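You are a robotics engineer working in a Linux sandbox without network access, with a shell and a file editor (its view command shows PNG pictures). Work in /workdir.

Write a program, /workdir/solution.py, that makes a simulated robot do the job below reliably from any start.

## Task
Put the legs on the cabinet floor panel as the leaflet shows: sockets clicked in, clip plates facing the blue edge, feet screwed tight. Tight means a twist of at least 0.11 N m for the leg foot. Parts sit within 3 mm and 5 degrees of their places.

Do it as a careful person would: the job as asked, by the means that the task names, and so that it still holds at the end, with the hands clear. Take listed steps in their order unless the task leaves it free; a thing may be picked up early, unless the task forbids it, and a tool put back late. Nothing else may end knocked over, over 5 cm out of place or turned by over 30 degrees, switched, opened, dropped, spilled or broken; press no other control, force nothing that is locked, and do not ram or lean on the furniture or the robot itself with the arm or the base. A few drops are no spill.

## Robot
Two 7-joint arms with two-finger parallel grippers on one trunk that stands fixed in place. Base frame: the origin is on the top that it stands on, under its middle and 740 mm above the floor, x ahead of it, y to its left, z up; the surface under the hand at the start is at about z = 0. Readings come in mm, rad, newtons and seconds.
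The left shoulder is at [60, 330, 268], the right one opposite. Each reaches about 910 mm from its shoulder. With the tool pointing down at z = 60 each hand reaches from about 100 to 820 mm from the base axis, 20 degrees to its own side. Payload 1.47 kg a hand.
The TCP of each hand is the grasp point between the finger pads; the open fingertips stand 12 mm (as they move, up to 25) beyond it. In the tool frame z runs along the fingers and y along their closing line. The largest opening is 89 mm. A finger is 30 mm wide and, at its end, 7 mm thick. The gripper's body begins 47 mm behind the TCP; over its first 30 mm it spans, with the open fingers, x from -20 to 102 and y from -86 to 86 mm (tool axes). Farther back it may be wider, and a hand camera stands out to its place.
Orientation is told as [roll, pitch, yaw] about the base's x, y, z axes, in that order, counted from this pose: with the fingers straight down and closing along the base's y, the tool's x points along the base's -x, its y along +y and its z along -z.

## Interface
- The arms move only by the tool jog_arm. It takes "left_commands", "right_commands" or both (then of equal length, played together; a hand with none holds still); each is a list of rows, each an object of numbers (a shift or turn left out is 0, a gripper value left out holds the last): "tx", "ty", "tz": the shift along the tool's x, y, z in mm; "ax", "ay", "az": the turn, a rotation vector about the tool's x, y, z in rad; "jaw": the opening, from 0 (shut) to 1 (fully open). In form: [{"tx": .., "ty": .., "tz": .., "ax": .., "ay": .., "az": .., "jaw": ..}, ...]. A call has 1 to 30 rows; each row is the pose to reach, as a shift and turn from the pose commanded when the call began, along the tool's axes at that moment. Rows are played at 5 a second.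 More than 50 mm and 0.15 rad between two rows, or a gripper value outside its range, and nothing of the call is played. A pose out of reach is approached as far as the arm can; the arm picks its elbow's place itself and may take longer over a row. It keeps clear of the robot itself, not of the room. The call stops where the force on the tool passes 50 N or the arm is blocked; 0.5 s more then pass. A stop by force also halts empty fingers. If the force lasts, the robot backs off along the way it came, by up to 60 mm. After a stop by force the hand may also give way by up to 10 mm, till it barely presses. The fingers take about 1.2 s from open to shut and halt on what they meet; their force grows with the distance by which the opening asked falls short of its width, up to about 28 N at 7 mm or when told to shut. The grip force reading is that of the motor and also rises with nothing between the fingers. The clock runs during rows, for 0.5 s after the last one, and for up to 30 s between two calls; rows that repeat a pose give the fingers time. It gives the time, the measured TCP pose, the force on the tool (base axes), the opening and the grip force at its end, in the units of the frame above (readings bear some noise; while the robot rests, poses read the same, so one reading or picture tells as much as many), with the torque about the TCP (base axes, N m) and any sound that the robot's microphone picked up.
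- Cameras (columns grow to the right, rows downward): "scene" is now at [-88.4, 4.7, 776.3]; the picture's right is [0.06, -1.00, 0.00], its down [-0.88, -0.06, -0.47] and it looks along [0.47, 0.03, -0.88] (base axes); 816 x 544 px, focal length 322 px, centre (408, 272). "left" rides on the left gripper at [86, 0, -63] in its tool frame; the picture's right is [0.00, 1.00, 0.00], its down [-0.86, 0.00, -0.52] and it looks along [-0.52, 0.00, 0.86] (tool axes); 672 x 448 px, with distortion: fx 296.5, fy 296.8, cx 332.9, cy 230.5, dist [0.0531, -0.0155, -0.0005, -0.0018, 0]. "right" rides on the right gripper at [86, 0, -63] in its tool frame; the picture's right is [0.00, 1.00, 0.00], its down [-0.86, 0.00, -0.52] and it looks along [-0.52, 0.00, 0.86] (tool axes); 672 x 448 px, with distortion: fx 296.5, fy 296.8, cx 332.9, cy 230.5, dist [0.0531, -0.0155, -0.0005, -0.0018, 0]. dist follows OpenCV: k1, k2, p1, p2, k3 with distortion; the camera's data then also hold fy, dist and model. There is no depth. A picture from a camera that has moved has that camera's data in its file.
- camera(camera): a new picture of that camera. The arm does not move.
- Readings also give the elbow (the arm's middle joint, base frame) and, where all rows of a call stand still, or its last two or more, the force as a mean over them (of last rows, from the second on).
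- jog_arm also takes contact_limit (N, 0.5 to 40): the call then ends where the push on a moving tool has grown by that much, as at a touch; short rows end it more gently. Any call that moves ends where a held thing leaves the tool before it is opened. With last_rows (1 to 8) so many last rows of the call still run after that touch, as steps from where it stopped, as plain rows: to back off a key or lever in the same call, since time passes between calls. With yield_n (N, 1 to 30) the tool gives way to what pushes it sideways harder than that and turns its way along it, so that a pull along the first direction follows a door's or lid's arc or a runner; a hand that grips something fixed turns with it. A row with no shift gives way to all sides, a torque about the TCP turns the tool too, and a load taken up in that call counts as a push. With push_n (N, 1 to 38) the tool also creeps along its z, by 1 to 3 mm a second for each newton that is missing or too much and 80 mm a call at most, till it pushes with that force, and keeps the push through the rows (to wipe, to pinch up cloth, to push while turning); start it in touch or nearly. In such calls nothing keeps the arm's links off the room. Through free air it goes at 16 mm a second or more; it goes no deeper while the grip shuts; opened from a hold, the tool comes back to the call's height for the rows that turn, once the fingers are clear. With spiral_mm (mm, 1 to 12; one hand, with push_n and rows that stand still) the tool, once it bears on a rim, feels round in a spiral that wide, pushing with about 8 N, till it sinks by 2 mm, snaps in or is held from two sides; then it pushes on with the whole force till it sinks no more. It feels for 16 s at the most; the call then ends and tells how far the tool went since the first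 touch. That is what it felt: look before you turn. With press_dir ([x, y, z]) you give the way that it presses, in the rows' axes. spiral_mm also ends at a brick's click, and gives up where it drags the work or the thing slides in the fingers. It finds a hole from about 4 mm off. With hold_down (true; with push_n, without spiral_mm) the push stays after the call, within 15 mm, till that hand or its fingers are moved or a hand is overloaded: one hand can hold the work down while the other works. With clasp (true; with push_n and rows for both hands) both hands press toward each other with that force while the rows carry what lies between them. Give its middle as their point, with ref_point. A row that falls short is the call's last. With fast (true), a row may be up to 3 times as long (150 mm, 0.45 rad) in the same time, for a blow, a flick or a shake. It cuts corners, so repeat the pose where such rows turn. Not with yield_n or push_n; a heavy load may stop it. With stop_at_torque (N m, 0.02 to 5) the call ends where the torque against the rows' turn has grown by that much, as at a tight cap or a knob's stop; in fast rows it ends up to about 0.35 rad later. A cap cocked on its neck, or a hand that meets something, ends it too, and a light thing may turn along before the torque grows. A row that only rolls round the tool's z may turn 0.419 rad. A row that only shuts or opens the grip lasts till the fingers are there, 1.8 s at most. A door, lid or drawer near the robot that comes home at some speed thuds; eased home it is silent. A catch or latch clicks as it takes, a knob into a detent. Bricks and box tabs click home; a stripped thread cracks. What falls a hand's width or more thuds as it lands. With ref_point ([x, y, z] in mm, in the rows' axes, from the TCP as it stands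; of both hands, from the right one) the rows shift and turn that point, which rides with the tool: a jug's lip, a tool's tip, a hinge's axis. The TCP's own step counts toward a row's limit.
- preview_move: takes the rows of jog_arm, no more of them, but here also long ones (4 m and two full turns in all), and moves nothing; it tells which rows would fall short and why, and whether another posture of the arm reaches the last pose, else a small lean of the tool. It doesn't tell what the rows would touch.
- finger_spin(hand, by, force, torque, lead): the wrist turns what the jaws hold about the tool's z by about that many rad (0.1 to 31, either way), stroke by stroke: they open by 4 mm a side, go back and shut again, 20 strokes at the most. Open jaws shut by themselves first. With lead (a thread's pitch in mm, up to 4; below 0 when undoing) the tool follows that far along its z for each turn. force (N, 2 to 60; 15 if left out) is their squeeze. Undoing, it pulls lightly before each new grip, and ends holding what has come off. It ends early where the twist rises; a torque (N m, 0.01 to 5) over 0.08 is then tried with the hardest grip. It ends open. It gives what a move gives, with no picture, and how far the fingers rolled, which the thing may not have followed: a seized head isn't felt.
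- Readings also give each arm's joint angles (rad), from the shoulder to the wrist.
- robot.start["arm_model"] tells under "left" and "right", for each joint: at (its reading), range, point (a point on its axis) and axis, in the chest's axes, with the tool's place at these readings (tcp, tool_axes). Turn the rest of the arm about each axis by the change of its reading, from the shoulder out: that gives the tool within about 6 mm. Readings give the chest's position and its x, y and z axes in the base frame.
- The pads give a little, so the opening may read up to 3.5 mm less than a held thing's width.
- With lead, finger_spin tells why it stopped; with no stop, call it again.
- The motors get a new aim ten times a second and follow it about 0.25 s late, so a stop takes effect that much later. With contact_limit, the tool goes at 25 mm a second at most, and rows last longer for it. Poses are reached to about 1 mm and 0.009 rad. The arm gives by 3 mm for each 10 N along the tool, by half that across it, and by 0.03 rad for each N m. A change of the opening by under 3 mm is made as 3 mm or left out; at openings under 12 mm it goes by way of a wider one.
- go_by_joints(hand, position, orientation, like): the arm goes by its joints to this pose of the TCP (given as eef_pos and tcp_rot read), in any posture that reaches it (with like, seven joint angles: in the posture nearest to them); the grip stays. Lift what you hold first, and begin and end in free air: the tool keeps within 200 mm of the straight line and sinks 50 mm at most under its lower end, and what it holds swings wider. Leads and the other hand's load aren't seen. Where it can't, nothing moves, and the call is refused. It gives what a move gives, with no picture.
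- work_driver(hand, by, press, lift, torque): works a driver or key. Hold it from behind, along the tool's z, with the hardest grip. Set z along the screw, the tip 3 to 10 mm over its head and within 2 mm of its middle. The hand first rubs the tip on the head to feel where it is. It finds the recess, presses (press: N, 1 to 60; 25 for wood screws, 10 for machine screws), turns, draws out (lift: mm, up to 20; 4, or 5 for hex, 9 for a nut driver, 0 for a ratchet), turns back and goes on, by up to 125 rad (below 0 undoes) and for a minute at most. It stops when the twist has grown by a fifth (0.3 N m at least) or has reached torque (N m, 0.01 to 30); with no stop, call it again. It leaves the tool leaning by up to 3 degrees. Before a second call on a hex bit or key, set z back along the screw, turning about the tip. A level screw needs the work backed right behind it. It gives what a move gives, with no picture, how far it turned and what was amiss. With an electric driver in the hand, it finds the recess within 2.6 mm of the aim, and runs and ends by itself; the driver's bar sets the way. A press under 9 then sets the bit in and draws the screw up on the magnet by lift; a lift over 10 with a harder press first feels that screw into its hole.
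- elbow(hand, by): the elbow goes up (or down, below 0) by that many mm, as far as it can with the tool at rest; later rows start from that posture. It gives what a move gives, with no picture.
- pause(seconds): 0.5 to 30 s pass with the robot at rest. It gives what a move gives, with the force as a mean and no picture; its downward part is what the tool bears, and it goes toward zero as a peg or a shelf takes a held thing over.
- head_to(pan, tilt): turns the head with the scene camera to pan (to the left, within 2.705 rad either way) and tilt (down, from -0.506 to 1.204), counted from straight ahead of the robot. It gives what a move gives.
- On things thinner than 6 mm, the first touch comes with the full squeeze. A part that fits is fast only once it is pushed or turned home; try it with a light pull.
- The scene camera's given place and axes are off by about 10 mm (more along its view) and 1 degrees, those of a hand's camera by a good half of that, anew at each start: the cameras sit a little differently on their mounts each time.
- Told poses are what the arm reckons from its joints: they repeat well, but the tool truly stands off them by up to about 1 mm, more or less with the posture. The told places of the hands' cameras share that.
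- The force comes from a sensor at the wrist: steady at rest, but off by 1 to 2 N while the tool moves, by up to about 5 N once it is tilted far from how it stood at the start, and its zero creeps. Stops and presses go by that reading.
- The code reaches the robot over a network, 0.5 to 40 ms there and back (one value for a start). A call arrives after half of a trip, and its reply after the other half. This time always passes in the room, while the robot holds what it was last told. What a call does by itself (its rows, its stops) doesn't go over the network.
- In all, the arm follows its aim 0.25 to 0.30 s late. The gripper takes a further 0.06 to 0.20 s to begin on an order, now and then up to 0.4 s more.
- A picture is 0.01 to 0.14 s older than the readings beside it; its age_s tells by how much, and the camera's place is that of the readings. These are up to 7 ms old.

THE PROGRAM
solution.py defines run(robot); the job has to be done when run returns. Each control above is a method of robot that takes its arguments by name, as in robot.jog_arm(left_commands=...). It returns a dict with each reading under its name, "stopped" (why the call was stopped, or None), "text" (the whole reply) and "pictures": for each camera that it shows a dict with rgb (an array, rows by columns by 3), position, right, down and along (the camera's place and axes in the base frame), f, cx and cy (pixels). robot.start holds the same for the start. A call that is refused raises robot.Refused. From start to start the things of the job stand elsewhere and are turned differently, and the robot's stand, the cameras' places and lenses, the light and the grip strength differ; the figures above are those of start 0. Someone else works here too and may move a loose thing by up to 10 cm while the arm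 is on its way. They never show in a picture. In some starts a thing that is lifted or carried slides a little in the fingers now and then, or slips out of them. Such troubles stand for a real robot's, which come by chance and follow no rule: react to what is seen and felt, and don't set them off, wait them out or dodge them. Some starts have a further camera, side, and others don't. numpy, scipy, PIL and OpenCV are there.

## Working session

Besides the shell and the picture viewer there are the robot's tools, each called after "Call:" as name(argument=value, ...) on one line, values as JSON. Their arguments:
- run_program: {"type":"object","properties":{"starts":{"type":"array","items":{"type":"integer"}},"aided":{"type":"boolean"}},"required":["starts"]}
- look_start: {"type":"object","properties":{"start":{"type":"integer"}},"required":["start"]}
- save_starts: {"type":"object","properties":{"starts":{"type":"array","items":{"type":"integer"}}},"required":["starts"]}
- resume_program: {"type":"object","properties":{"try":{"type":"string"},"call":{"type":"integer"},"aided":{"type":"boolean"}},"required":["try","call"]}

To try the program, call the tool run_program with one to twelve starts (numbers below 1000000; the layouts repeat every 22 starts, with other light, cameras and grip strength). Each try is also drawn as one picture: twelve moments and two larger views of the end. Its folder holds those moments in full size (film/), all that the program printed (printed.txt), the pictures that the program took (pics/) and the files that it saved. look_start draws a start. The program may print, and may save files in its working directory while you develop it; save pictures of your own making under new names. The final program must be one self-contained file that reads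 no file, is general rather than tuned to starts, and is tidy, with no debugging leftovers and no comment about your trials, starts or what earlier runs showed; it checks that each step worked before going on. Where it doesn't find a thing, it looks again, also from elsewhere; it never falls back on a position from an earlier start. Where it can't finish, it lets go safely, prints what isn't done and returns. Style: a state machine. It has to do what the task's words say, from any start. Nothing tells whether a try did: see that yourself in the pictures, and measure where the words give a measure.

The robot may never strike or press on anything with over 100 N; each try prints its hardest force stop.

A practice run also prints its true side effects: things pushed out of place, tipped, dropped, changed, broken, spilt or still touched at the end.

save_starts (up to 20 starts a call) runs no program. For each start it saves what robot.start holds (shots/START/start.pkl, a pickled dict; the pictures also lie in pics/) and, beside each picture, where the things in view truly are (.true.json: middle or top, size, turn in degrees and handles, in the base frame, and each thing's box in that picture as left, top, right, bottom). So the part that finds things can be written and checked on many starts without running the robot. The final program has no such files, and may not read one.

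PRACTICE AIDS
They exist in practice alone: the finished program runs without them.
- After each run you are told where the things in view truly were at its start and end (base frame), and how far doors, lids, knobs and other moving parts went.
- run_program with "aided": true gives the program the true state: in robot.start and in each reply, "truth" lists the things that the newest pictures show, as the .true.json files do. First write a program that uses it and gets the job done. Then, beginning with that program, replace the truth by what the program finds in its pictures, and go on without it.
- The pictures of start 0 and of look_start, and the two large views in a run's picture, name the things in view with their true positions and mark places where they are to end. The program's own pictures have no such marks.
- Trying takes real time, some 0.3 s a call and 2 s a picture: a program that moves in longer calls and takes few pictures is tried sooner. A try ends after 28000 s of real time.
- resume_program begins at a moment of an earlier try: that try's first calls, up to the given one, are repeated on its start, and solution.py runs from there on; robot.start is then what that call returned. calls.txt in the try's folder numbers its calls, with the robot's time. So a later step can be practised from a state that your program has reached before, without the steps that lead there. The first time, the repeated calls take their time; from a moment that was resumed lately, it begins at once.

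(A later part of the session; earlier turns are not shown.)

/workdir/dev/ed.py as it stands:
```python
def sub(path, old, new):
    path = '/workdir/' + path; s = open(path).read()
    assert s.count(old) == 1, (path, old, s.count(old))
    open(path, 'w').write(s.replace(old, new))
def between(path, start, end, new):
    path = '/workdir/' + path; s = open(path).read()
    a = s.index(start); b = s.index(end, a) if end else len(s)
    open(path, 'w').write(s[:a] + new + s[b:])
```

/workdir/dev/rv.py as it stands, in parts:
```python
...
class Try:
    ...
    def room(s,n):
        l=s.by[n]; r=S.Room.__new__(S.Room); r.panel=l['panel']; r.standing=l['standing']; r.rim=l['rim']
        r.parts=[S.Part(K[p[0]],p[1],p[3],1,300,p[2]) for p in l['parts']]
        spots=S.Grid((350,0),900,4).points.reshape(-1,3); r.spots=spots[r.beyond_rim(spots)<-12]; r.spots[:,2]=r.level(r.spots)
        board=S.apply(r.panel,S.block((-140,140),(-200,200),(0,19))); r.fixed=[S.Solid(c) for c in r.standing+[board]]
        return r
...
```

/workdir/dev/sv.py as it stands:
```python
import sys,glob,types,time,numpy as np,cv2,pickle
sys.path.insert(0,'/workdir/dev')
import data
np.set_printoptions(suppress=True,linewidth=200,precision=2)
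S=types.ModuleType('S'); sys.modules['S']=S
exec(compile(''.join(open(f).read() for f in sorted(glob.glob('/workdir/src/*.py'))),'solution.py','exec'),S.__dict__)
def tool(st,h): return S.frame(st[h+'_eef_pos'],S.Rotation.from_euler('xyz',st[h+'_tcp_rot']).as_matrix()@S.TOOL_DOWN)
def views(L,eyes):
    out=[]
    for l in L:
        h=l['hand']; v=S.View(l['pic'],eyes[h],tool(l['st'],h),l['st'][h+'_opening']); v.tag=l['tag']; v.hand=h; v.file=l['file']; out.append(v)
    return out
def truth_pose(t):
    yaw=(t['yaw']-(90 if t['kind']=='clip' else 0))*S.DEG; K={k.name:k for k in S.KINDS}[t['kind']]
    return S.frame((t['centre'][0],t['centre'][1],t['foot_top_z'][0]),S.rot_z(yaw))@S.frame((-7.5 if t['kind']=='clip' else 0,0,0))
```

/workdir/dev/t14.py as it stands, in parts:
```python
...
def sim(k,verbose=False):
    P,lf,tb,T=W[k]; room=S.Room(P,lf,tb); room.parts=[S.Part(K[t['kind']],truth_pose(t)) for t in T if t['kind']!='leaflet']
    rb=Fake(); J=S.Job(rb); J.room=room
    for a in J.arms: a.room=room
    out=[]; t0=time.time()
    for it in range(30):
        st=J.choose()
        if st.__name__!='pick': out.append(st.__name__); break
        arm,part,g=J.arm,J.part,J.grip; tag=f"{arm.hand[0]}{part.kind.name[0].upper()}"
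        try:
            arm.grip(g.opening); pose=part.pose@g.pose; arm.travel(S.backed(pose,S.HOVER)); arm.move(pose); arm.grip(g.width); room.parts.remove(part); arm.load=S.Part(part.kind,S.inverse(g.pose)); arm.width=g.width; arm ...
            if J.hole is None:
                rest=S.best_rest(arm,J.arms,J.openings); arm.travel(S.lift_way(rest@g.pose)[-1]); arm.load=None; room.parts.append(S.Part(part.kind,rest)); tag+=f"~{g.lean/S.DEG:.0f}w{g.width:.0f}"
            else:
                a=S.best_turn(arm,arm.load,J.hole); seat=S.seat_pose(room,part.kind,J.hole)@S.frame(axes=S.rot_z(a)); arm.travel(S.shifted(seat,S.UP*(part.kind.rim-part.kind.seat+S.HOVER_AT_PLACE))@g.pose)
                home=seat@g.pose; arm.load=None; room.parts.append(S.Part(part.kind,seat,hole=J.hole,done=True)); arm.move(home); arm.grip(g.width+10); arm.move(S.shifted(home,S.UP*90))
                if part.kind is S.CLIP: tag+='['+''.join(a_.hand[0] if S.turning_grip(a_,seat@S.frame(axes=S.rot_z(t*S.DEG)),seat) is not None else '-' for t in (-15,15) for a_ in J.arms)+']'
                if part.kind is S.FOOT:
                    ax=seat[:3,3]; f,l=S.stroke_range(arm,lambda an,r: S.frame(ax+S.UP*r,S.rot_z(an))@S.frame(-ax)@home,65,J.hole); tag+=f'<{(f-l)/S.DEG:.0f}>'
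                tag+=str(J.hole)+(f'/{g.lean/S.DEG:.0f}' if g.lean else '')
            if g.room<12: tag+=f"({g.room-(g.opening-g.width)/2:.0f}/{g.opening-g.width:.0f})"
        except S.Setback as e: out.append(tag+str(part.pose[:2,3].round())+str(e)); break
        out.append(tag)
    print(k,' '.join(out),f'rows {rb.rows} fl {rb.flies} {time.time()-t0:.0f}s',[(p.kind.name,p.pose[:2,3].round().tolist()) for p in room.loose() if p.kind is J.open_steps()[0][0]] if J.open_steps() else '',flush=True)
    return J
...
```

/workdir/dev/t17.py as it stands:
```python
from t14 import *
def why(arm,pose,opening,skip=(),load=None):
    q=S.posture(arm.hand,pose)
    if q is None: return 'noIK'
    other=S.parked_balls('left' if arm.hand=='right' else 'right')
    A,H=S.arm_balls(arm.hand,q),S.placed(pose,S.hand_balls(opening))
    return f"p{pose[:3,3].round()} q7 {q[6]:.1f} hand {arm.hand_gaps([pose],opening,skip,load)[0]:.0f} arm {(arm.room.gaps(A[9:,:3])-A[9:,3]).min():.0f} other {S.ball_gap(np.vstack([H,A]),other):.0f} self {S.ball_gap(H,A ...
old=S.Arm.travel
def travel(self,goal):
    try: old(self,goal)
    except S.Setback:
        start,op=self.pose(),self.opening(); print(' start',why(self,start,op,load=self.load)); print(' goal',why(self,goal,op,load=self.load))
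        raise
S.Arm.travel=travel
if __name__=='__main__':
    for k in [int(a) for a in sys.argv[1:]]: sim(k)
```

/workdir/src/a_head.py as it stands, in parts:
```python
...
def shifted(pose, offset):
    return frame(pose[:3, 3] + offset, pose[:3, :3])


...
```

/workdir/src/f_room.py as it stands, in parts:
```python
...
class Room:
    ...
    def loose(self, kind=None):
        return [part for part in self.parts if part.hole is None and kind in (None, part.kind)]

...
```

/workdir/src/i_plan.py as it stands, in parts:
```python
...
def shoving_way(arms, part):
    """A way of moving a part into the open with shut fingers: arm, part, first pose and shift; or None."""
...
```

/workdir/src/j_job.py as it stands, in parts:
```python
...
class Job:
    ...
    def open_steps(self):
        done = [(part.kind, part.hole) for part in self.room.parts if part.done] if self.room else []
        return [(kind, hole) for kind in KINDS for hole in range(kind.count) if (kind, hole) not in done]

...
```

```bash
cd /workdir && sed -n 1,290p src/j_job.py
```

```text
# ------------------------------------------------------------------------------------- the job

SURVEY_HEADINGS = np.array([35, -5, -45, -80]) * DEG
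THREAD_LEAD = 3 / (2 * np.pi)    # per rad
STROKE_TWIST, TIGHT = 0.26, 0.18  # N m: the twist at which a stroke ends, and the least that counts as tight
SEATED = 4.0                     # how far above its place a part may seem to be
LIMITS = {"setback": 40, "survey": 3, "search": 12, "inspect": 40, "relay": 30, "shove": 8, "review": CLIP.count,
          "aim": 3, "trim": 3, "regrip": 3}


class Job:
    """The state machine: each state does its step and returns the next state."""

    def __init__(self, robot):
        readings = dict(robot.start)
        self.arms = [Arm(robot, hand, readings) for hand in HANDS]
        self.counts = Counter()
        self.views = []       # the pictures that the room is mapped from
        self.room = None
        self.openings = []    # hole, arm and lean for the places that are due next
        self.arm = None       # the arm at work
        self.part = None      # the part that it works on
        self.grip = None
        self.hole = None      # where the part goes; None if it is only put down on the panel
        self.seat = None      # the part's place, as the last picture showed it
        self.home = None      # the tool's pose when it holds the part in that place
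        self.seen = None      # the part's pose, as the last picture showed it

    def run(self):
        state = self.survey
        while state:
            try:
                state = state()
            except Setback as setback:
                print("Setback:", setback)
                state = self.recover if self.allows("setback") else self.finish
        steps = [f"{kind.name} {hole + 1}" for kind, hole in self.open_steps()]
        print("Not done: " + ", ".join(steps) if steps else "All parts are fitted.")

    # Bookkeeping

    def allows(self, what):
        self.counts[what] += 1
        return self.counts[what] <= LIMITS[what]

    def open_steps(self):
        done = [(part.kind, part.hole) for part in self.room.parts if part.done] if self.room else []
        return [(kind, hole) for kind in KINDS for hole in range(kind.count) if (kind, hole) not in done]

    def note_fitted(self):
        """List the part as being in its place, to be checked there."""
        self.part = Part(self.part.kind, seat_pose(self.room, self.part.kind, self.hole), hole=self.hole)
        self.room.parts.append(self.part)

    # Shared moves

    def park(self, arm):
        if row_count(arm.pose(), parking(arm.hand)) > 0.5:
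            arm.grip(FULL_OPENING)
            arm.travel(parking(arm.hand))

    def take_over(self, arm):
        for other in self.arms:
            if other is not arm:
                self.park(other)
        self.arm = arm

    def sweep(self, round_number):
        """Pictures of the whole table, in each round from other places."""
        views = []
        for arm in self.arms:
            for outward in SURVEY_HEADINGS + (0, 15, -15)[round_number % 3] * DEG:
                arm.fly(lookout(arm.hand, outward, 330 + 60 * (round_number % 2)))
                views.append(arm.look())
            arm.fly(parking(arm.hand))
            views.append(arm.look())
        return views

    def go_and_see(self, part, arms, offset=0.0):
        """Bring the camera of the first arm that can do so to a new view of the part; tells whether one could."""
        for arm in arms:
            pose = viewpoint(arm, part, offset)
            if pose is not None:
                part.tried.append(pose)
                self.take_over(arm)
                arm.grip(FULL_OPENING)
                arm.travel(pose)
                return True
        return False

    def close_on(self, pose, distance, width):
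        """From that far behind the pose, feel the way to it and close the fingers."""
        arm, above = self.arm, backed(pose, distance)
        arm.make_sure([pose] + lift_way(pose))
        arm.move(above)
        arm.align(np.zeros(3), above[:3, 3])
        arm.tare()
        if arm.feel(pose[:3, 2] * (pose[2, 3] - arm.pose()[2, 3]) / pose[2, 2], 4, 6):
            raise Setback(f"the fingers met something on their way to the {self.part.kind.name}")
        arm.arrive(pose, None)
        arm.grip(0)
        if not width - 5 < arm.opening() < width + 3:
            raise Setback(f"the fingers did not close on the {self.part.kind.name}")

    def take_load(self, pose):
        """The part, at this pose, is now in the fingers."""
        self.room.parts.remove(self.part)
        self.arm.load = Part(self.part.kind, inverse(self.arm.pose()) @ pose)
        self.arm.width = self.arm.opening()

    # Measuring

    def hidden(self, view, but=None):
        mask = self.room.hidden(view, but)
        if self.arm.load:
            mask |= view.cover([apply(view.tool, piece) for piece in self.arm.load.pieces()], 5)
        return mask

    def look_around(self):
        view = self.arm.look()
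        self.room.take_in(view, self.hidden(view))
        return view

    def measure_load(self, view):
        """Find how the part lies in the fingers now: as before, slid along its axis, or moved in any way."""
        load, looks = self.arm.load, [(view, view.fingers)]
        kind, pose = load.kind, view.tool @ load.pose
        pivot = view.tool @ frame((0, 0, 14), rot_y(np.arctan2(load.pose[0, 2], load.pose[2, 2])))
        twist = {LEG: 0.3, CLIP: 0.05}.get(kind, 0)
        spun = [pose @ frame(axes=rot_z(spin * DEG)) for spin in (range(0, 90, 18) if kind is LEG else (0,))]
        still = ranked(fit_part(looks, kind, guess, pivot, (0.5, 1, 0.4, 0, 0.004, twist), (6, 4, 2.5, 2.5))
                       for guess in spun)[0]
        pose = pose @ frame(axes=rot_z(yaw_of(inverse(pose) @ still.pose)))
        slid = fit_part(looks, kind, pose, pivot, (0.5, 1, 5, 0, 0.008, twist), (16, 8, 4, 2.5, 2.5))
        moved = fit_part(looks, kind, pose, pivot, (3, 1, 4, 0, 0.08, twist), (24, 16, 8, 4, 2.5))
        fit = ranked([still, replace(slid, score=slid.score - 0.06), replace(moved, score=moved.score - 0.2)])[0]
        load.pose, load.score = inverse(view.tool) @ fit.pose, fit.score

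    def measure_place(self, view):
        """The motion that takes the hole from where it is mapped to where this view shows it."""
        near = self.room.hole(self.hole)[:3, 3] + UP * PANEL_TOP
        return refit_panel(view, self.room.panel, near, self.hidden(view)) @ inverse(self.room.panel)

    def measure_fitted(self, view, motion, part):
        """Fit a part that is in its place, or has stuck on the way there."""
        kind, hidden = part.kind, self.hidden(view, part)
        spread = (0.8, 0.8, 2, 0.01, 0.01, 0.2) if kind is CLIP else (0.4, 0.4, 3, 0.01, 0.01, 0)
        fits = []
        for height in np.arange(0, kind.rim - kind.seat + 4, 7):
            for yaw in np.array([0, 15, -15, 30, -30] if kind is CLIP else [0]) * DEG:
                pose = motion @ part.pose @ frame(UP * height, rot_z(yaw))
                fits.append(fit_part([(view, hidden)], kind, pose, pose, spread))
                fits[-1].score -= 0.005 * height
        fit = ranked(fits)[0]
        if kind is SOCKET:
            fit.pose = square_yaw(view, fit.pose, hidden)
        return fit

    # States: finding things

    def survey(self):
        """Find the panel, calibrate the cameras on it and list the parts."""
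        if not self.allows("survey"):
            return self.finish
        for arm in self.arms:
            arm.move(shifted(arm.pose(), UP * max(0, 350 - arm.pose()[2, 3])))
            arm.fly(parking(arm.hand))
        self.views = self.sweep(self.counts["survey"] - 1)
        high = [view for view in self.views if view.axes[2, 2] < -0.95]
        panel, contrast = search_panel(high)
        panel, agreement = calibrate(high, panel)
        if contrast < 0.12 or agreement < 0.75:
            raise Setback("the panel was not found")
        self.map_room(face_blue_edge(high, panel))
        return self.calibrate_closely

    def map_room(self, panel):
        for view in self.views:
            view.refresh()
        self.room = Room(panel, find_leaflet(self.views, panel), find_table(self.views, panel))
        for view in self.views:
            self.room.take_in(view, self.room.hidden(view))
        for arm in self.arms:
            arm.room = self.room

    def calibrate_closely(self):
        """Look at the panel from near by and from all sides, for an exact calibration."""
        for arm in self.arms:
            self.take_over(arm)
            for angle, back in ((0, 40), (90, 60), (135, 20), (-90, 60), (-135, 20)):
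                pose = self.room.panel @ frame(axes=rot_z(angle * DEG)) @ frame((-back, 0, 200), tool_axes(0))
                if arm.gaps([pose], FULL_OPENING)[0] > WAY_MARGIN and arm.way_to(pose):
                    arm.travel(pose)
                    self.views.append(arm.look())
        self.map_room(calibrate(self.views, self.room.panel)[0])
        self.views = []
        return self.choose

    def search(self):
        """Look over the whole table again."""
        if not self.allows("search"):
            return self.finish
        for arm in self.arms:
            arm.barred = []
            self.park(arm)
        self.room.take_in_strays(self.sweep(self.counts["search"]))
        return self.choose

    def inspect(self):
        """Look at a doubtful thing from three sides, to find out what it is and how it lies."""
        if not self.allows("inspect"):
            return self.finish
        room, views = self.room, []
        thing = next(part for part in room.parts if part.doubtful)
        target = Part(thing.kind, thing.pose)
        while len(views) < 3 and self.go_and_see(target, nearest_first(self.arms, thing), self.counts["inspect"]):
            views.append(self.arm.look())
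        looks = [(view, room.explained(view, thing)) for view in views]
        room.parts.remove(thing)
        kinds = dict(self.open_steps()) if looks else ()
        fits = ranked(fit_fallen(looks, kind, thing.middle(), room.standing) for kind in kinds)
        if fits and fits[0].score > 0.45:
            part = replace(fits[0], tried=thing.tried)
            part.pose = levelled(part.kind, part.pose) if stands(part.pose) else part.pose
            room.parts = [old for old in room.parts if old not in room.overlapping(part)] + [part]
        return self.choose

    def choose(self):
        """Settle on the next part, the hand that takes it and the place where it goes."""
        steps = self.open_steps()
        if not steps:
            return self.review if self.allows("review") else self.finish
        if any(part.doubtful for part in self.room.parts):
            return self.inspect
        kind = steps[0][0]
        parts = sorted(self.room.loose(kind), key=lambda part: (part.pose[2, 3] < 10, -part.score))
        standing = [part for part in parts if stands(part.pose)]
        able = {hole: servers(self.arms, kind, hole) for other, hole in steps if other is kind}
        self.openings = sorted(((hole, arm, lean) for hole in able for arm, lean in able[hole]),
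                               key=lambda option: (len(able[option[0]]), option[1] is not self.arm,
                                                   option[1].distance(self.room.hole(option[0]))))
        rightings = (righting_way(self.arms, part, kind.lies) for part in parts if part not in standing)
        way = (next(filter(None, rightings), None) or direct_way(self.openings, standing)
               or relay_way(self.arms, standing[::-1]))
        if not way:
            return self.shove
        if way[3] is None and not self.allows("relay"):
            return self.finish
        arm, self.part, self.grip, self.hole = way
        self.home = None
        for what in ("aim", "trim", "regrip"):
            self.counts[what] = 0
        self.take_over(arm)
        return self.pick

    # States: carrying

    def shove(self):
        """Push a part that cannot be gripped where it lies into the open."""
        parts = self.room.loose(self.open_steps()[0][0])
        way = next(filter(None, (shoving_way(self.arms, part) for part in parts)), None)
        if not way or not self.allows("shove"):
            return self.search
        arm, self.part, pose, shift = way
        self.take_over(arm)
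        arm.grip(0)
        arm.travel(backed(pose, HOVER))
        arm.make_sure([pose, shifted(pose, shift)])
        arm.tare()
        self.part.doubtful = True
        arm.feel(pose[:3, 2] * HOVER, 4, 4)
        if arm.pose()[2, 3] < pose[2, 3] + 6:
            arm.feel(shift + RUN_UP * unit(shift), 4, 6)
            pushed = flat_distance(arm.pose()[:3, 3], pose[:3, 3]) - RUN_UP
            self.part.pose, self.part.tried = shifted(self.part.pose, pushed * unit(shift)), []
        arm.move(backed(arm.pose(), HOVER))
        return self.choose

    def pick(self):
        """Look at the part from above and once more just before the fingers pass it, then lift it."""
        arm, part, grip = self.arm, self.part, self.grip
        arm.grip(grip.opening)
        arm.travel(backed(part.pose @ grip.pose, HOVER))
        part.tried.append(arm.pose())
        clear = clearing_distance(grip)
        for close in (False, True):
            expected = part.pose
            view = arm.look() if close else self.look_around()
            listed = part in self.room.parts and part.kind is grip.kind
            fit = fit_resting(view, part.kind, part.pose, self.hidden(view, part))
```

```bash
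cd /workdir && sed -n 291,560p src/j_job.py; cat dev/debug.py
```

```text
            part.doubtful = listed and fit.score < 0.35
            if listed and not part.doubtful:
                # The turn of a standing leg is that of its tenon, which does not matter for the grip.
                standing_leg = part.kind is LEG and stands(expected)
                part.pose = frame(fit.pose[:3, 3], expected[:3, :3]) if standing_leg else fit.pose
            if not listed or part.doubtful or not grip_is_free(arm, part, grip, 0):
                arm.move(backed(expected @ grip.pose, HOVER))
                if close:
                    self.look_around()
                return self.choose
            if not close:
                arm.move(backed(part.pose @ grip.pose, clear))
        self.close_on(part.pose @ grip.pose, clear, grip.width)
        self.take_load(part.pose)
        arm.load.pose[1, 3] = inverse(grip.pose)[1, 3]
        arm.go(lift_way(arm.pose()))
        self.measure_load(arm.look())
        return self.put_down if self.hole is None else self.aim

    def put_down(self):
        """Put the part down, as nearly upright as the grip allows, where it is easier to take."""
        arm = self.arm
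        self.hole = self.home = None
        rest = best_rest(arm, self.arms, self.openings)
        if rest is None:
            return self.finish
        arm.travel(lift_way(rest @ inverse(arm.load.pose))[-1])
        self.measure_load(arm.look())
        home = rest @ inverse(arm.load.pose)
        arm.go(lift_way(home)[::-1][:-1])
        arm.tare()
        arm.feel(-UP * 18, 4, 4)
        arm.feel(-UP * 14, 1, 2.5)
        self.room.parts.append(Part(arm.load.kind, rest, seen_from=1000, doubtful=not stands(rest)))
        arm.release()
        arm.move(backed(arm.pose(), HOVER))
        return self.choose

    def aim(self):
        """Carry the part over its place and measure both in one picture."""
        arm, room, kind = self.arm, self.room, self.arm.load.kind
        angle = best_turn(arm, arm.load, self.hole)
        if angle is None or not self.allows("aim"):
            return self.put_down
        self.seat = seat_pose(room, kind, self.hole) @ frame(axes=rot_z(angle))
        self.home = self.seat @ inverse(arm.load.pose)
        arm.travel(shifted(self.home, UP * (kind.rim - kind.seat + HOVER_AT_PLACE)))
        view = arm.look()
        self.measure_load(view)
        motion = self.measure_place(view)
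        seat, held = motion @ self.seat, arm.pose() @ arm.load.pose
        if kind is LEG:
            socket = self.measure_fitted(view, motion, room.fitted(SOCKET, self.hole)).pose
            square = yaw_of(held) + wrap(yaw_of(socket) - yaw_of(held), QUARTER)
            seat = frame((*socket[:2, 3], seat[2, 3]), rot_z(square))
        elif kind is not CLIP:
            seat = frame(seat[:3, 3], rot_z(yaw_of(held)))
        self.seat, self.home = seat, seat @ inverse(arm.load.pose)
        return self.insert

    # States: fitting

    def insert(self):
        """Lower the part by feel; where it meets the rim, the torque tells which way to shift it."""
        arm, kind, held = self.arm, self.arm.load.kind, self.arm.load.pose
        rise = UP * (kind.rim - kind.seat + 4)
        lowest = lowest_level(arm, self.home)
        if kind is CLIP:
            arm.move(shifted(self.home, rise + UP * 28))
            arm.feel(-UP * 28, 3, 3)
        else:
            arm.move(shifted(self.home, rise))
        for _ in range(6):
            arm.align(held[:3, 3], self.seat[:3, 3])
            arm.tare()
            arm.lower(lowest, 4 if kind in (SOCKET, FOOT) else 8 if kind is LEG else 2.5)
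            if arm.pose()[2, 3] < max(lowest + 2.5, self.home[2, 3] + kind.slack):
                return {SOCKET: self.click, FOOT: self.start_thread}.get(kind, self.let_go)
            force, torque = arm.wrench()[:3], 1000 * arm.wrench()[3:]
            torque -= np.cross(arm.pose()[:3, :3] @ held[:3, 3], force)
            toward_contact = unit(np.cross(UP, torque))
            self.seat = shifted(self.seat, toward_contact if kind in (CLIP, FOOT) else -toward_contact)
            arm.nudge([UP * (self.home[2, 3] + rise[2] + 2 - arm.pose()[2, 3]) * share for share in (0.5, 1)])
            if kind is LEG and abs(torque[2]) > 20:
                self.seat = self.seat @ frame(axes=rot_z(2.5 * DEG * np.sign(torque[2])))
                arm.move(shifted(self.seat, rise) @ inverse(held))
        raise Setback(f"the {kind.name} did not go in")

    def click(self):
        """Push the socket home, giving way sideways between the pushes."""
        arm = self.arm
        for push in (25, 32, 38, 38, 38):
            if "snap" not in arm.sounds:
                arm.nudge([0.1 * arm.wrench()[:3] * (1, 1, 0)])
                arm.play([row((0, 0, 0))] * 8, push_n=push, press_dir=(-UP @ arm.pose()[:3, :3]).tolist())
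        if "snap" not in arm.sounds:
            arm.nudge([-UP, -2 * UP, -2 * UP])
        if "snap" not in arm.sounds:
            raise Setback("the socket did not click")
        return self.let_go

    def let_go(self):
        """Leave the part in its place."""
        arm = self.arm
        arm.unload()
        self.note_fitted()
        self.part.fast = "snap" in arm.sounds
        arm.release(10)
        arm.move(shifted(arm.pose(), UP * 90))
        return self.check

    def start_thread(self):
        """Leave the foot resting on its thread."""
        arm = self.arm
        arm.unload()
        self.note_fitted()
        self.seen = shifted(self.seat, UP * (arm.pose()[2, 3] - self.home[2, 3]))
        arm.release()
        return self.screw

    def screw(self):
        """Turn the foot down its thread, stroke by stroke and slowly at the end, till it is tight."""
        arm, foot = self.arm, self.part
        axis, opening, held = self.seat[:3, 3], FOOT.width + 12, (inverse(self.home) @ self.seat)[:3, 3]
        height = self.seen[2, 3] - axis[2]

        def turned(angle, rise):
            return frame(axis + UP * max(rise, 0), rot_z(angle)) @ frame(-axis) @ self.home

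        def angle_now():
            return yaw_of(arm.pose() @ inverse(self.home))

        first, last = stroke_range(arm, turned, opening, self.hole)
        arm.move(turned(0, height))
        for _ in range(int(12 * np.pi / max(first - last, 0.5))):
            if arm.follow([turned(angle, height) for angle in (*np.arange(angle_now(), first, STROKE_STEP), first)]):
                raise Setback("the hand met something in turning back")
            arm.align(held, axis)
            arm.tare()
            arm.grip(0)
            if arm.opening() < FOOT.width - 5:
                raise Setback("the fingers did not close on the foot")
            start = angle_now()
            stroke = np.arange(start, last, -STROKE_STEP if height > 3 else -STROKE_STEP / 5)
            arm.wind([turned(angle, height - (start - angle) * THREAD_LEAD) for angle in stroke], held, STROKE_TWIST)
            height -= (start - angle_now()) * THREAD_LEAD
            twist = arm.twist(held)
            arm.grip(opening)
            foot.fast = twist - arm.twist(held) > TIGHT
            if foot.fast:
                break
        arm.move(shifted(arm.pose(), UP * 90))
        return self.check

    def trim(self):
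        """Turn a clip so that its plate faces the blue edge."""
        for arm in sorted(self.arms, key=lambda arm: arm is not self.arm):
            grip = turning_grip(arm, self.seen, self.seat)
            if grip is not None:
                self.take_over(arm)
                arm.grip(PLATE_WIDTH + 14)
                arm.travel(backed(self.seen @ grip, HOVER))
                self.close_on(self.seen @ grip, 28, PLATE_WIDTH)
                arm.follow(line(arm.pose(), self.seat @ grip, 2, 0.03) + [self.seat @ grip])
                arm.release()
                arm.move(backed(self.seat @ grip, HOVER))
                return self.check
        return self.regrip

    def regrip(self):
        """Take hold again of a part that has not gone home."""
        if self.home is None or not self.allows("regrip"):
            return self.finish
        arm, kind = self.arm, self.part.kind
        pose = shifted(self.home, UP * (self.seen[2, 3] - self.seat[2, 3]))
        arm.grip(kind.width + 12)
        arm.travel(shifted(pose, UP * 70))
        if kind is FOOT:
            return self.screw
        self.close_on(pose, 60, kind.width)
        self.take_load(self.seen)
        arm.move(shifted(arm.pose(), UP * (kind.rim - kind.seat + 40)), 10)
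        self.counts["aim"] = 0
        return self.aim

    def check(self):
        """See whether the part sits in its place."""
        part, view = self.part, self.arm.look()
        motion = self.measure_place(view)
        fit = self.measure_fitted(view, motion, part)
        self.seen, seat = fit.pose, motion @ part.pose
        if fit.score < 0.45:
            part.tried = part.tried or [view.tool]
            if len(part.tried) < 3 and self.go_and_see(part, [self.arm]):
                return self.check
            self.room.parts.remove(part)
            self.home = None
            return self.search
        if self.seen[2, 3] > seat[2, 3] + SEATED or part.kind in (SOCKET, FOOT) and not part.fast:
            return self.regrip
        if part.kind is CLIP and abs(yaw_of(inverse(seat) @ self.seen)) > (2 + 0.8 * self.counts["trim"]) * DEG:
            self.seat = seat
            return self.trim if self.allows("trim") else self.finish
        if part.kind is SOCKET:
            part.pose = frame(part.pose[:3, 3], rot_z(yaw_of(self.seen)))
        part.done, self.home = True, None
        return self.choose

    def review(self):
        """Look at a clip once more at the end, as tightening the foot may have turned its leg."""
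        self.hole = self.counts["review"] - 1
        self.part = self.room.fitted(CLIP, self.hole)
        self.part.tried, self.counts["trim"] = [], 1
        if not self.go_and_see(self.part, nearest_first(self.arms, self.part)):
            return self.choose
        self.part.done = False
        return self.check

    # States: setbacks and the end

    def recover(self):
        """Get the hand clear and find out how things stand."""
        arm = self.arm
        if arm is None:
            return self.survey
        lost = arm.load is not None and not arm.holds()
        if lost:
            arm.load = None
            if self.home is not None and flat_distance(arm.pose()[:3, 3], self.home[:3, 3]) < 50:
                self.note_fitted()
        arm.unload()
        if not arm.load and arm.opening() > 5:
            arm.release()
        arm.withdraw()
        if self.views:
            return self.calibrate_closely
        if arm.load:
            return self.put_down if self.hole is None else self.aim
        arm.grip(FULL_OPENING)
        if self.part in self.room.parts and self.part.hole is not None and not self.part.done:
            return self.check
        if self.part in self.room.loose():
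            self.part.doubtful = True
        return self.search if lost else self.choose

    def finish(self):
        """Set down whatever is still held and take the hands away."""
        for arm in self.arms:
            with suppress(Setback):
                if arm.holds():
                    arm.tare()
                    arm.lower(20, 3)
                    arm.release()
                    arm.move(backed(arm.pose(), HOVER))
            arm.load, arm.barred = None, []
            with suppress(Setback):
                if self.room:
                    self.park(arm)


def run(robot):
    Job(robot).run()


# ---- dev only
import pickle, time, traceback
LOG = []
TRUTH = {}
def _r(a, n=1): return np.round(np.asarray(a, float), n).tolist()
def _p(pose): return f"{_r(pose[:3,3])} {_r(turn_vector(pose[:3,:3])/DEG)}"
def _held(pose): 
    R = pose[:3,:3]; return f"{_r(pose[:3,3],2)} ax{_r(R[:2,2]/DEG)} yaw{np.arctan2(R[1,0],R[0,0])/DEG:.1f}"
_print = print
_file = open('debug.txt', 'w')
def dbg(*a): _print(*a, file=_file, flush=True)
def print(*a): _print(*a); dbg('PRINT', *a)
def _wrap(cls, name, after=None, before=None):
    f = getattr(cls, name)
    def g(self, *a, **k):
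        if before: before(self, *a, **k)
        r = f(self, *a, **k)
        if after: after(self, r, *a, **k)
        return r
    g.__name__ = name
    setattr(cls, name, g)
_n = [0]
_real_call = Arm.call
def _call(self, control, **k):
    _n[0] += 1
    self.readings['heard'] = None
    try: return _real_call(self, control, **k)
    finally:
        r = self.readings
        opts = {a: b for a, b in k.items() if not a.endswith('commands') and a not in ('hand', 'position', 'orientation', 'like', 'ref_point', 'press_dir')}
        rows = k.get(self.hand + '_commands')
        dbg(f"   {_n[0]} t{r['t']:.0f} {self.hand[0]} {control[:3]}{len(rows) if rows else ''} {' '.join(f'{a[:4]}{b}' for a, b in opts.items())} {_s(self.read('eef_pos'))} {_s(self.read('tcp_rot')/DEG)} F{_s(self.wrench()[:3])} T{_s(self.wrench()[3:],2)} op{self.opening()}", (r.get('stopped') or '')[:110], r.get('heard') or '')
def _s(a, n=1): return '[' + ' '.join(f'{x:.{n}f}' for x in a) + ']'
Arm.call = _call
def _look(self, v):
    _n[0] += 1
    LOG.append(dict(n=_n[0], hand=self.hand, tool=v.tool, opening=v.opening, mount=self.eye.mount.copy(), gain=self.eye.gain.copy(), state=CUR[0],
                    load=self.load and (self.load.kind.name, self.load.pose.copy()), panel=self.room and self.room.panel,
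                    parts=self.room and [(p.kind.name, p.pose.copy(), p.hole, p.score) for p in self.room.parts], standing=self.room and self.room.standing, rim=self.room and self.room.rim))
    dbg(f"   {_n[0]} look")
_wrap(Arm, 'look', _look)
CUR = ['']
def _state(name):
    def before(self):
        CUR[0] = name
        dbg(f"== {name} cpu{time.process_time():.0f}", *( (self.arm.hand, self.part.kind.name, _r(self.part.pose[:3,3]), 'hole', self.hole, f'lean {self.grip.lean/DEG:.0f} room {self.grip.room:.0f} op {self.grip.opening}') if name == 'pick' else ()))
        if name == 'recover' and self.arm: dbg('  joints', self.arm.hand, _r(self.arm.read('joint angles'), 3))
        if name == 'choose': dbg('  loose', [(p.kind.name[0], *_r(p.pose[:2,3], 0), round(float(p.score), 1), *(['?'] * bool(p.doubtful)), *([f't{tilt_of(p.pose)/DEG:.0f}'] * (not stands(p.pose)))) for p in self.room.loose()])
    _wrap(Job, name, before=before)
for _name in 'survey calibrate_closely choose search inspect pick put_down aim insert click screw let_go check recover finish start_thread trim regrip shove review'.split(): _state(_name)
_ml = Job.measure_load
def _measure_load(self, view):
    before = self.arm.load.pose.copy(); _ml(self, view)
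    dbg(f"  load {self.arm.load.kind.name} s{self.arm.load.score:.2f} in tool {_held(self.arm.load.pose)} moved {_p(inverse(before) @ self.arm.load.pose)}")
Job.measure_load = _measure_load
_wrap(Job, 'measure_fitted', lambda self, r, view, motion, part: dbg(f"  fitted {part.kind.name} {part.hole} s{r.score:.2f} off {_p(inverse(motion @ part.pose) @ r.pose)}"))
_rp = refit_panel
def refit_panel(view, panel, near, hidden):
    r = _rp(view, panel, near, hidden); dbg('  panel', _r(apply(r @ inverse(panel), near) - near, 2), round(wrap(yaw_of(r) - yaw_of(panel)) / DEG, 2)); return r
_run = run
def run(robot):
    try: _run(robot)
    except Exception: print(traceback.format_exc())
    finally: pickle.dump(LOG, open('views.pkl', 'wb'))
```

```bash
cd /workdir/dev && python3 - <<'E'
from ed import *
sub('dev/t14.py', """        if st.__name__!='pick': out.append(st.__name__); break
""", """        if st.__name__=='shove':
            way=next(filter(None,(S.shoving_way(J.arms,p) for p in room.loose(J.open_steps()[0][0]))),None)
            if way is None or out.count('SH')>7: out.append('NOSHOVE'); break
            way[1].pose=S.shifted(way[1].pose,way[3]); out.append('SH'); continue
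        if st.__name__!='pick': out.append(st.__name__); break
""")
E
(python3 t17.py 0 1 2 3 4 5 6 7 8 9 10 > /tmp/sa.txt 2>&1 &) ; (python3 t17.py 11 12 13 14 15 16 17 18 19 20 21 > /tmp/sb.txt 2>&1 &) ; sleep 1; echo started
```

```text
started
```

Call:
run_program(starts=[114,116,117,121])

```text
start 114: the program ran to its end; ended at 1521 s after 855 calls; force stops 0; side effects: none; picture: runs/036_start114/film.png
truly, at the start (base frame, mm): cabinet leg middle [367.0, 271.0, 52.0], turned -121.0 degrees; toe kick clip middle [336.0, 466.0, 10.0], turned -141.0 degrees; cabinet leg middle [397.0, -464.0, 52.0], turned 175.0 degrees; toe kick clip middle [291.0, -284.0, 10.0], turned -164.0 degrees; cabinet leg middle [305.0, 339.0, 52.0], turned -41.0 degrees; cabinet leg middle [509.0, -455.0, 52.0], turned -110.0 degrees; leg socket middle [119.0, -8.0, 18.0], turned 58.0 degrees; leg foot middle [407.0, 379.0, 19.0], turned -91.0 degrees; leg socket middle [435.0, -264.0, 18.0], turned 67.0 degrees; leg socket middle [250.0, 215.0, 18.0], turned 15.0 degrees; leg foot middle [613.0, 293.0, 19.0], turned -84.0 degrees; leg socket middle [361.0, -375.0, 18.0], turned -160.0 degrees; leg foot middle [169.0, -212.0, 19.0], turned 50.0 degrees; leaflet middle [605.0, -55.0, 133.0], turned -91.0 degrees
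truly, at the end (base frame, mm): cabinet leg middle [445.0, -170.0, 78.0], turned -38.0 degrees; toe kick clip middle [269.0, -170.0, 53.0], turned -90.0 degrees; cabinet leg middle [275.0, 110.0, 78.0], turned -166.0 degrees; toe kick clip middle [269.0, 110.0, 53.0], turned -91.0 degrees; cabinet leg middle [445.0, 110.0, 78.0], turned -115.0 degrees; cabinet leg middle [275.0, -170.0, 78.0], turned -71.0 degrees; leg socket middle [445.0, -170.0, 26.0], turned 144.0 degrees; leg foot middle [275.0, 110.0, 125.0], turned -154.0 degrees; leg socket middle [445.0, 110.0, 26.0], turned -113.0 degrees; leg foot middle [445.0, -170.0, 125.0], turned -173.0 degrees; leg socket middle [275.0, 110.0, 26.0], turned -75.0 degrees; leg foot middle [445.0, 110.0, 125.0], turned 153.0 degrees; leg socket middle [275.0, -170.0, 26.0], turned -69.0 degrees; leg foot middle [275.0, -170.0, 125.0], turned -13.0 degrees
Setback: the socket did not go in
All parts are fitted.

start 116: the program ran to its end; ended at 1932 s after 1104 calls; force stops 0; side effects: none; picture: runs/036_start116/film.png
truly, at the start (base frame, mm): cabinet leg middle [372.0, 326.0, 52.0], turned -124.0 degrees; toe kick clip middle [142.0, 255.0, 10.0], turned 71.0 degrees; cabinet leg middle [323.0, -265.0, 52.0], turned 77.0 degrees; toe kick clip middle [250.0, -363.0, 10.0], turned -88.0 degrees; cabinet leg middle [570.0, 281.0, 52.0], turned -157.0 degrees; cabinet leg middle [530.0, -510.0, 52.0], turned -51.0 degrees; leg socket middle [483.0, 258.0, 18.0], turned -148.0 degrees; leg foot middle [367.0, 455.0, 19.0], turned 71.0 degrees; leg socket middle [419.0, -377.0, 18.0], turned 164.0 degrees; leg foot middle [290.0, -471.0, 19.0], turned -77.0 degrees; leg socket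 middle [97.0, 106.0, 18.0], turned 136.0 degrees; leg foot middle [270.0, 191.0, 19.0], turned -149.0 degrees; leg socket middle [384.0, -556.0, 18.0], turned -132.0 degrees; leg foot middle [248.0, -287.0, 19.0], turned -19.0 degrees; leaflet middle [614.0, -41.0, 133.0], turned -87.0 degrees
truly, at the end (base frame, mm): cabinet leg middle [275.0, 110.0, 78.0], turned 136.0 degrees; toe kick clip middle [269.0, 110.0, 53.0], turned -90.0 degrees; cabinet leg middle [445.0, 110.0, 78.0], turned 31.0 degrees; toe kick clip middle [269.0, -170.0, 53.0], turned -92.0 degrees; cabinet leg middle [275.0, -170.0, 78.0], turned -109.0 degrees; cabinet leg middle [445.0, -170.0, 78.0], turned 135.0 degrees; leg socket middle [445.0, 110.0, 26.0], turned 121.0 degrees; leg foot middle [445.0, 110.0, 125.0], turned -45.0 degrees; leg socket middle [275.0, -170.0, 26.0], turned -107.0 degrees; leg foot middle [445.0, -170.0, 125.0], turned 71.0 degrees; leg socket middle [445.0, -170.0, 26.0], turned -133.0 degrees; leg foot middle [275.0, -170.0, 125.0], turned -61.0 degrees; leg socket middle [275.0, 110.0, 26.0], turned -132.0 degrees; leg foot middle [275.0, 110.0, 125.0], turned 9.0 degrees
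Setback: the leg slipped out of the fingers
Setback: the leg did not go in
Setback: the leg did not go in
Setback: the leg did not go in
Setback: the leg slipped out of the fingers
Setback: the right arm has no free way
All parts are fitted.

start 117: the program ran to its end; ended at 1601 s after 932 calls; force stops 0; side effects: none; picture: runs/036_start117/film.png
truly, at the start (base frame, mm): cabinet leg middle [520.0, 398.0, 52.0], turned -94.0 degrees; toe kick clip middle [637.0, 418.0, 10.0], turned 129.0 degrees; cabinet leg middle [455.0, -351.0, 52.0], turned 34.0 degrees; toe kick clip middle [79.0, -231.0, 10.0], turned 143.0 degrees; cabinet leg middle [416.0, 450.0, 52.0], turned -150.0 degrees; cabinet leg middle [614.0, -319.0, 52.0], turned 69.0 degrees; leg socket middle [190.0, 275.0, 18.0], turned 7.0 degrees; leg foot middle [98.0, 34.0, 19.0], turned -85.0 degrees; leg socket middle [303.0, -182.0, 18.0], turned -36.0 degrees; leg foot middle [204.0, -248.0, 19.0], turned 25.0 degrees; leg socket middle [329.0, 571.0, 18.0], turned -139.0 degrees; leg foot middle [322.0, 452.0, 19.0], turned 143.0 degrees; leg socket middle [514.0, -182.0, 18.0], turned -20.0 degrees; leg foot middle [343.0, -293.0, 19.0], turned 52.0 degrees; leaflet middle [615.0, 88.0, 133.0], turned -92.0 degrees
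truly, at the end (base frame, mm): cabinet leg middle [275.0, 210.0, 78.0], turned -141.0 degrees; toe kick clip middle [268.0, 210.0, 53.0], turned -91.0 degrees; cabinet leg middle [445.0, -70.0, 78.0], turned 157.0 degrees; toe kick clip middle [268.0, -70.0, 53.0], turned -92.0 degrees; cabinet leg middle [445.0, 210.0, 78.0], turned 80.0 degrees; cabinet leg middle [275.0, -70.0, 78.0], turned 143.0 degrees; leg socket middle [445.0, 210.0, 26.0], turned -98.0 degrees; leg foot middle [275.0, -70.0, 125.0], turned -57.0 degrees; leg socket middle [275.0, -70.0, 26.0], turned -35.0 degrees; leg foot middle [445.0, 210.0, 125.0], turned -82.0 degrees; leg socket middle [275.0, 210.0, 26.0], turned 131.0 degrees; leg foot middle [275.0, 210.0, 125.0], turned 83.0 degrees; leg socket middle [445.0, -70.0, 26.0], turned 69.0 degrees; leg foot middle [445.0, -70.0, 125.0], turned 139.0 degrees
All parts are fitted.

start 121: the program ran to its end; ended at 2149 s after 1186 calls; force stops 0; side effects: none; picture: runs/036_start121/film.png
truly, at the start (base frame, mm): cabinet leg middle [383.0, 615.0, 52.0], turned 101.0 degrees; toe kick clip middle [165.0, 398.0, 10.0], turned 128.0 degrees; cabinet leg middle [324.0, -237.0, 52.0], turned -45.0 degrees; toe kick clip middle [55.0, -132.0, 10.0], turned 94.0 degrees; cabinet leg middle [182.0, 552.0, 52.0], turned 80.0 degrees; cabinet leg middle [53.0, -204.0, 52.0], turned -85.0 degrees; leg socket middle [292.0, 568.0, 18.0], turned -23.0 degrees; leg foot middle [53.0, 228.0, 19.0], turned -119.0 degrees; leg socket middle [231.0, -320.0, 18.0], turned -106.0 degrees; leg foot middle [144.0, -68.0, 19.0], turned -55.0 degrees; leg socket middle [540.0, 462.0, 18.0], turned -110.0 degrees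; leg foot middle [72.0, 432.0, 19.0], turned 33.0 degrees; leg socket middle [240.0, -168.0, 18.0], turned -82.0 degrees; leg foot middle [411.0, -185.0, 19.0], turned -70.0 degrees; leaflet middle [525.0, 131.0, 133.0], turned -93.0 degrees
truly, at the end (base frame, mm): cabinet leg middle [345.0, 30.0, 78.0], turned 158.0 degrees; toe kick clip middle [168.0, 310.0, 53.0], turned -92.0 degrees; cabinet leg middle [175.0, 30.0, 78.0], turned 6.0 degrees; toe kick clip middle [169.0, 30.0, 53.0], turned -91.0 degrees; cabinet leg middle [345.0, 310.0, 78.0], turned -114.0 degrees; cabinet leg middle [175.0, 310.0, 78.0], turned -104.0 degrees; leg socket middle [345.0, 310.0, 26.0], turned 158.0 degrees; leg foot middle [345.0, 30.0, 125.0], turned 118.0 degrees; leg socket middle [175.0, 310.0, 26.0], turned -106.0 degrees; leg foot middle [175.0, 30.0, 125.0], turned 62.0 degrees; leg socket middle [345.0, 30.0, 26.0], turned -110.0 degrees; leg foot middle [261.0, 170.0, 38.0], turned 77.0 degrees; leg socket middle [175.0, 30.0, 26.0], turned -82.0 degrees; leg foot middle [345.0, 310.0, 125.0], turned -133.0 degrees
Setback: the fingers met something on their way to the leg
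Not done: foot 1
```

```bash
cd /workdir && cat /tmp/sa.txt /tmp/sb.txt | cut -c1-230; cat dev/st.sh dev/ln.sh; grep -n "^==\|PRINT" runs/036_start121/debug.txt | tail -60 | cut -c1-140
```

```text
0 lS0 lS2 rS1 lS~20w46 lS3 lL0 lL2 lL1 rL~20w38 rL3 rC[lrlr]1 lC[lrlr]0 lF<180>0 rF<180>1 rF~20w53 rF<180>3 lF~20w53 lF<180>2 review rows 423 fl 40 24s 
1 rS1 rS3 rS0 lS2 lL0 lL2 rL1 rL~20w38 rL3 rC[lrlr]1(4/14) rC~20w48 rC[lrlr]0 rF<180>1 lF<180>0 lF<180>2 rF~20w53 rF<180>3 review rows 428 fl 36 24s 
2 lS0 lS2 lS1 rS3 rL1 rL3 lL0 lL2 rC~0w11 rC[lrlr]1 lC~-20w48 lC[lrlr]0 lF<180>0 rF~20w53 rF<180>1 lF~20w53 lF<180>2 rF~20w53 rF<180>3 review rows 421 fl 45 73s 
3 lS0 lS2 lS1 lS3 lL0 lL2 lL1 lL3 lC[lrlr]0 rC[lrlr]1 rF<180>1 rF<180>3 rF~20w53 rF<180>0 lF~20w53 lF<180>2 review rows 405 fl 34 23s 
4 rS1 rS3 rS0 rS2 rL1 rL3 rL0 lL2 lC[lrlr]0 lC[lrlr]1 lF<180>0 lF<180>2 rF~20w53 rF<180>1 rF~20w53 rF<180>3 review rows 408 fl 34 24s 
5 rS0 rS1 rS3 lS2 lL0 lL2 rL1 lL~20w38 lL3 lC[lrlr]1 lC~20w48 rC[lrl-]0/30 lF<180>0 lF<180>2 rF<180>1 rF<180>3 review rows 436 fl 38 26s 
6 rS1 rS3 rS0 lS2 lL0 lL2 lL1 rL3 rC~20w56 rC[lrlr]1 SH lC~-20w48 lC[lrlr]0 lF<180>0 lF<180>2(2/14) lF<180>1 rF<180>3 review rows 401 fl 35 23s 
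7 lS0 lS2 lS1 lS~20w46 lS3 lL0 lL2 rL1 rL3 lC[lrlr]0 rC~40w48(4/14) rC[lrlr]1 rF<180>1(4/14) rF<180>3 lF<180>0 rF~20w53 rF<180>2 review rows 433 fl 38 23s 
8 lS0 lS2 lS1 rS~20w46 rS3 rL1 lL0 lL2 rL~20w38 rL3 lC[lrlr]0 rC~-20w48 rC[lrlr]1 rF<180>1 rF<180>3 lF~20w53 lF<180>0 rF~20w53 rF<180>2 review rows 439 fl 44 28s 
9 lS0 lS2 rS1 rS~20w46 rS3 rL1 rL3 rL0 lL~20w38 lL2 lC[lrlr]0(2/7) lC[lrlr]1 lF<180>0 rF<180>1 lF~20w53 lF<180>2 rF~20w53 rF<180>3 review rows 446 fl 40 38s 
10 lS0 rS1 rS3 lS~20w46 lS2 lL0 lL2 lL1 rL3 lC[lrlr]0 rC~20w56 rC[lrlr]1 rF<180>1 rF<180>3 lF<180>0 lF<180>2 review rows 379 fl 38 21s 
11 lS0/30 lS2 lS1 rS~20w46 rS3 rL1 rL0/30 lL2 lL3 lC[lrlr]1 lC~40w48(2/7) lC[----]0/30 lF<180>2 lF<180>1 lF~30w53 lF<180>3 lF~30w53 lF~0w53 lF~0w53 lF~0w53 lF~0w53 lF~0w53 lF~0w53 lF~0w53 lF~0w53 lF~0w53 lF~0w53 lF~0w53 lF~0w53 lF
12 lS0 lS2 rS1 lS~20w46 lS3 lL0 lL2 rL1 rL~20w38 rL3 rC[lrlr]1 lC[lrlr]0 rF<180>1 lF~20w53 lF<180>0 rF~-30w53 rF<180>3 lF~20w53 lF<180>2 review rows 437 fl 46 36s 
13 rS0 rS1 rS2 rS3 rL0 rL1 rL~20w38 rL2 lL~20w38 lL3 rC[lrlr]0 lC~30w56 lC[lrlr]1 rF<180>0 rF<180>1 rF<180>2 rF~20w53 rF<180>3 review rows 438 fl 39 38s 
 start p[307. 543. 142.] q7 -0.0 hand 97 arm 136 other 415 self 195
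 goal noIK
14 rS0 rS1 lS2 lS[307. 543.]the left arm has no free way rows 101 fl 8 5s []
15 rS1 rS3 rS0 rS2 rL1 lL0 lL2 rL~20w38 rL3 rC~0w11 rC[lrlr]1 lC~20w48 lC[lrlr]0 lF<180>0 lF<180>2 rF<180>1 rF~20w53 rF<180>3 review rows 403 fl 38 27s 
 start p[309. 121. 161.] q7 0.1 hand 67 arm 145 other 317 self 196
 goal noIK
16 rS0 rS1 lS2 lS~20w46 lS[309. 121.]the left arm has no free way rows 134 fl 10 7s []
17 lS0 rS1 rS3 lS~20w46 lS2 lL0 lL2 lL1 rL3 lC[lrlr]0 rC~20w48 rC[lrlr]1 rF<180>1 lF<180>0 rF~20w53 rF<180>3 lF~20w53 lF<180>2 review rows 425 fl 42 29s 
18 lS0/30 lS2 rS~20w46 rS1 lS~20w46 lS3 lL0/30 lL2 lL1 rL~20w38 rL3 rC[lrlr]1 lC[l-l-]0/30 lF<142>0/30 lF<180>2 rF<180>1 rF~20w53 rF<180>3 review rows 463 fl 42 34s 
19 lS0 lS2 lS1 rS~20w46 rS3 rL1 rL3 lL0 lL2 rC~20w56 rC[lrlr]1 lC~30w56 lC[lrlr]0 lF<180>0 lF<180>2 lF<180>1 rF<180>3 review rows 396 fl 38 21s 
20 rS1 rS3 rS~20w46 rS0 lS~20w46 lS2 lL0 lL2 rL1 rL3 rC[lrlr]1 rC~20w48 rC[lrlr]0 rF<180>1 rF<180>3 rF<180>0 lF<180>2 review rows 418 fl 35 25s 
21 lS0 lS2 rS1 rS3 rL1 rL3 rL0 lL2 lC[lrlr]0 rC~20w48 rC[lrlr]1 rF<180>1 rF<180>3 lF<180>0 lF~30w53 lF<180>2 review rows 398 fl 36 19s 
#!/bin/sh
# states of a try from a line on: st.sh tag first count
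grep -n "^==\|PRINT" /workdir/runs/$1/debug.txt | awk -F: -v a=$2 '$1>=a' | head -${3:-40} | sed -e 's/ cpu[0-9]*//' -e 's/== //' -e 's/PRINT Setback//' | cut -c1-100 | tr '\n' '|'; echo
#!/bin/sh
sed -n "$2,$3p" /workdir/runs/$1/debug.txt | grep -v " look$" | sed -e 's/ T\[[^]]*\]//' -e 's/^ *//' -e 's/: the force on the tool changed.*/ touch/' | cut -c1-${4:-150}
1073:== choose cpu133
1075:== pick cpu136 left foot [259.7, 169.9, 19.0] hole None lean 0 room 17 op 67
1086:== put_down cpu136
1095:== choose cpu140
1097:== pick cpu142 left foot [259.7, 169.9, 19.0] hole None lean 0 room 17 op 67
1108:== put_down cpu142
1117:== choose cpu146
1119:== pick cpu149 left foot [259.7, 169.9, 19.0] hole None lean 0 room 17 op 67
1132:== put_down cpu149
1141:== choose cpu153
1143:== pick cpu155 left foot [259.7, 169.9, 19.0] hole None lean 0 room 17 op 67
1154:== put_down cpu155
1163:== choose cpu159
1165:== pick cpu162 left foot [259.7, 169.9, 19.0] hole None lean 0 room 17 op 67
1176:== put_down cpu162
1185:== choose cpu166
1187:== pick cpu169 left foot [259.7, 169.9, 19.0] hole None lean 0 room 17 op 67
1198:== put_down cpu169
1207:== choose cpu173
1209:== pick cpu175 left foot [259.7, 169.9, 19.0] hole None lean 0 room 17 op 67
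1220:== put_down cpu175
1229:== choose cpu179
1231:== pick cpu182 left foot [259.7, 169.9, 19.0] hole None lean 0 room 17 op 67
1242:== put_down cpu182
1251:== choose cpu186
1253:== pick cpu188 left foot [259.7, 169.9, 19.0] hole None lean 0 room 17 op 67
1264:== put_down cpu189
1273:== choose cpu192
1275:== pick cpu195 left foot [259.7, 169.9, 19.0] hole None lean 0 room 17 op 67
1286:== put_down cpu195
1295:== choose cpu199
1297:== pick cpu201 left foot [259.7, 169.9, 19.0] hole None lean 0 room 17 op 67
1311:== put_down cpu202
1320:== choose cpu205
1322:== pick cpu208 left foot [259.7, 169.9, 19.0] hole None lean 0 room 17 op 67
1336:== put_down cpu208
1345:== choose cpu212
1347:== pick cpu214 left foot [259.7, 169.9, 19.0] hole None lean 0 room 17 op 67
1358:== put_down cpu214
1367:== choose cpu218
1369:== pick cpu221 left foot [259.7, 169.9, 19.0] hole None lean 0 room 17 op 67
1383:== put_down cpu221
1392:== choose cpu224
1394:== pick cpu227 left foot [259.7, 169.9, 19.0] hole None lean 0 room 17 op 67
1406:== put_down cpu227
1415:== choose cpu231
1417:== pick cpu233 left foot [259.7, 169.9, 19.0] hole None lean 0 room 17 op 67
1431:== put_down cpu233
1440:== choose cpu237
1442:== pick cpu239 left foot [259.7, 169.9, 19.0] hole None lean 0 room 17 op 67
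1453:== put_down cpu239
1462:== choose cpu243
1464:== pick cpu246 left foot [259.7, 169.9, 19.0] hole None lean 0 room 17 op 67
1475:== put_down cpu246
1484:== choose cpu250
1486:== pick cpu252 left foot [259.7, 169.9, 19.0] hole None lean 0 room 17 op 67
1497:== put_down cpu252
1506:== choose cpu256
1508:== finish cpu258
1511:PRINT Not done: foot 1
```

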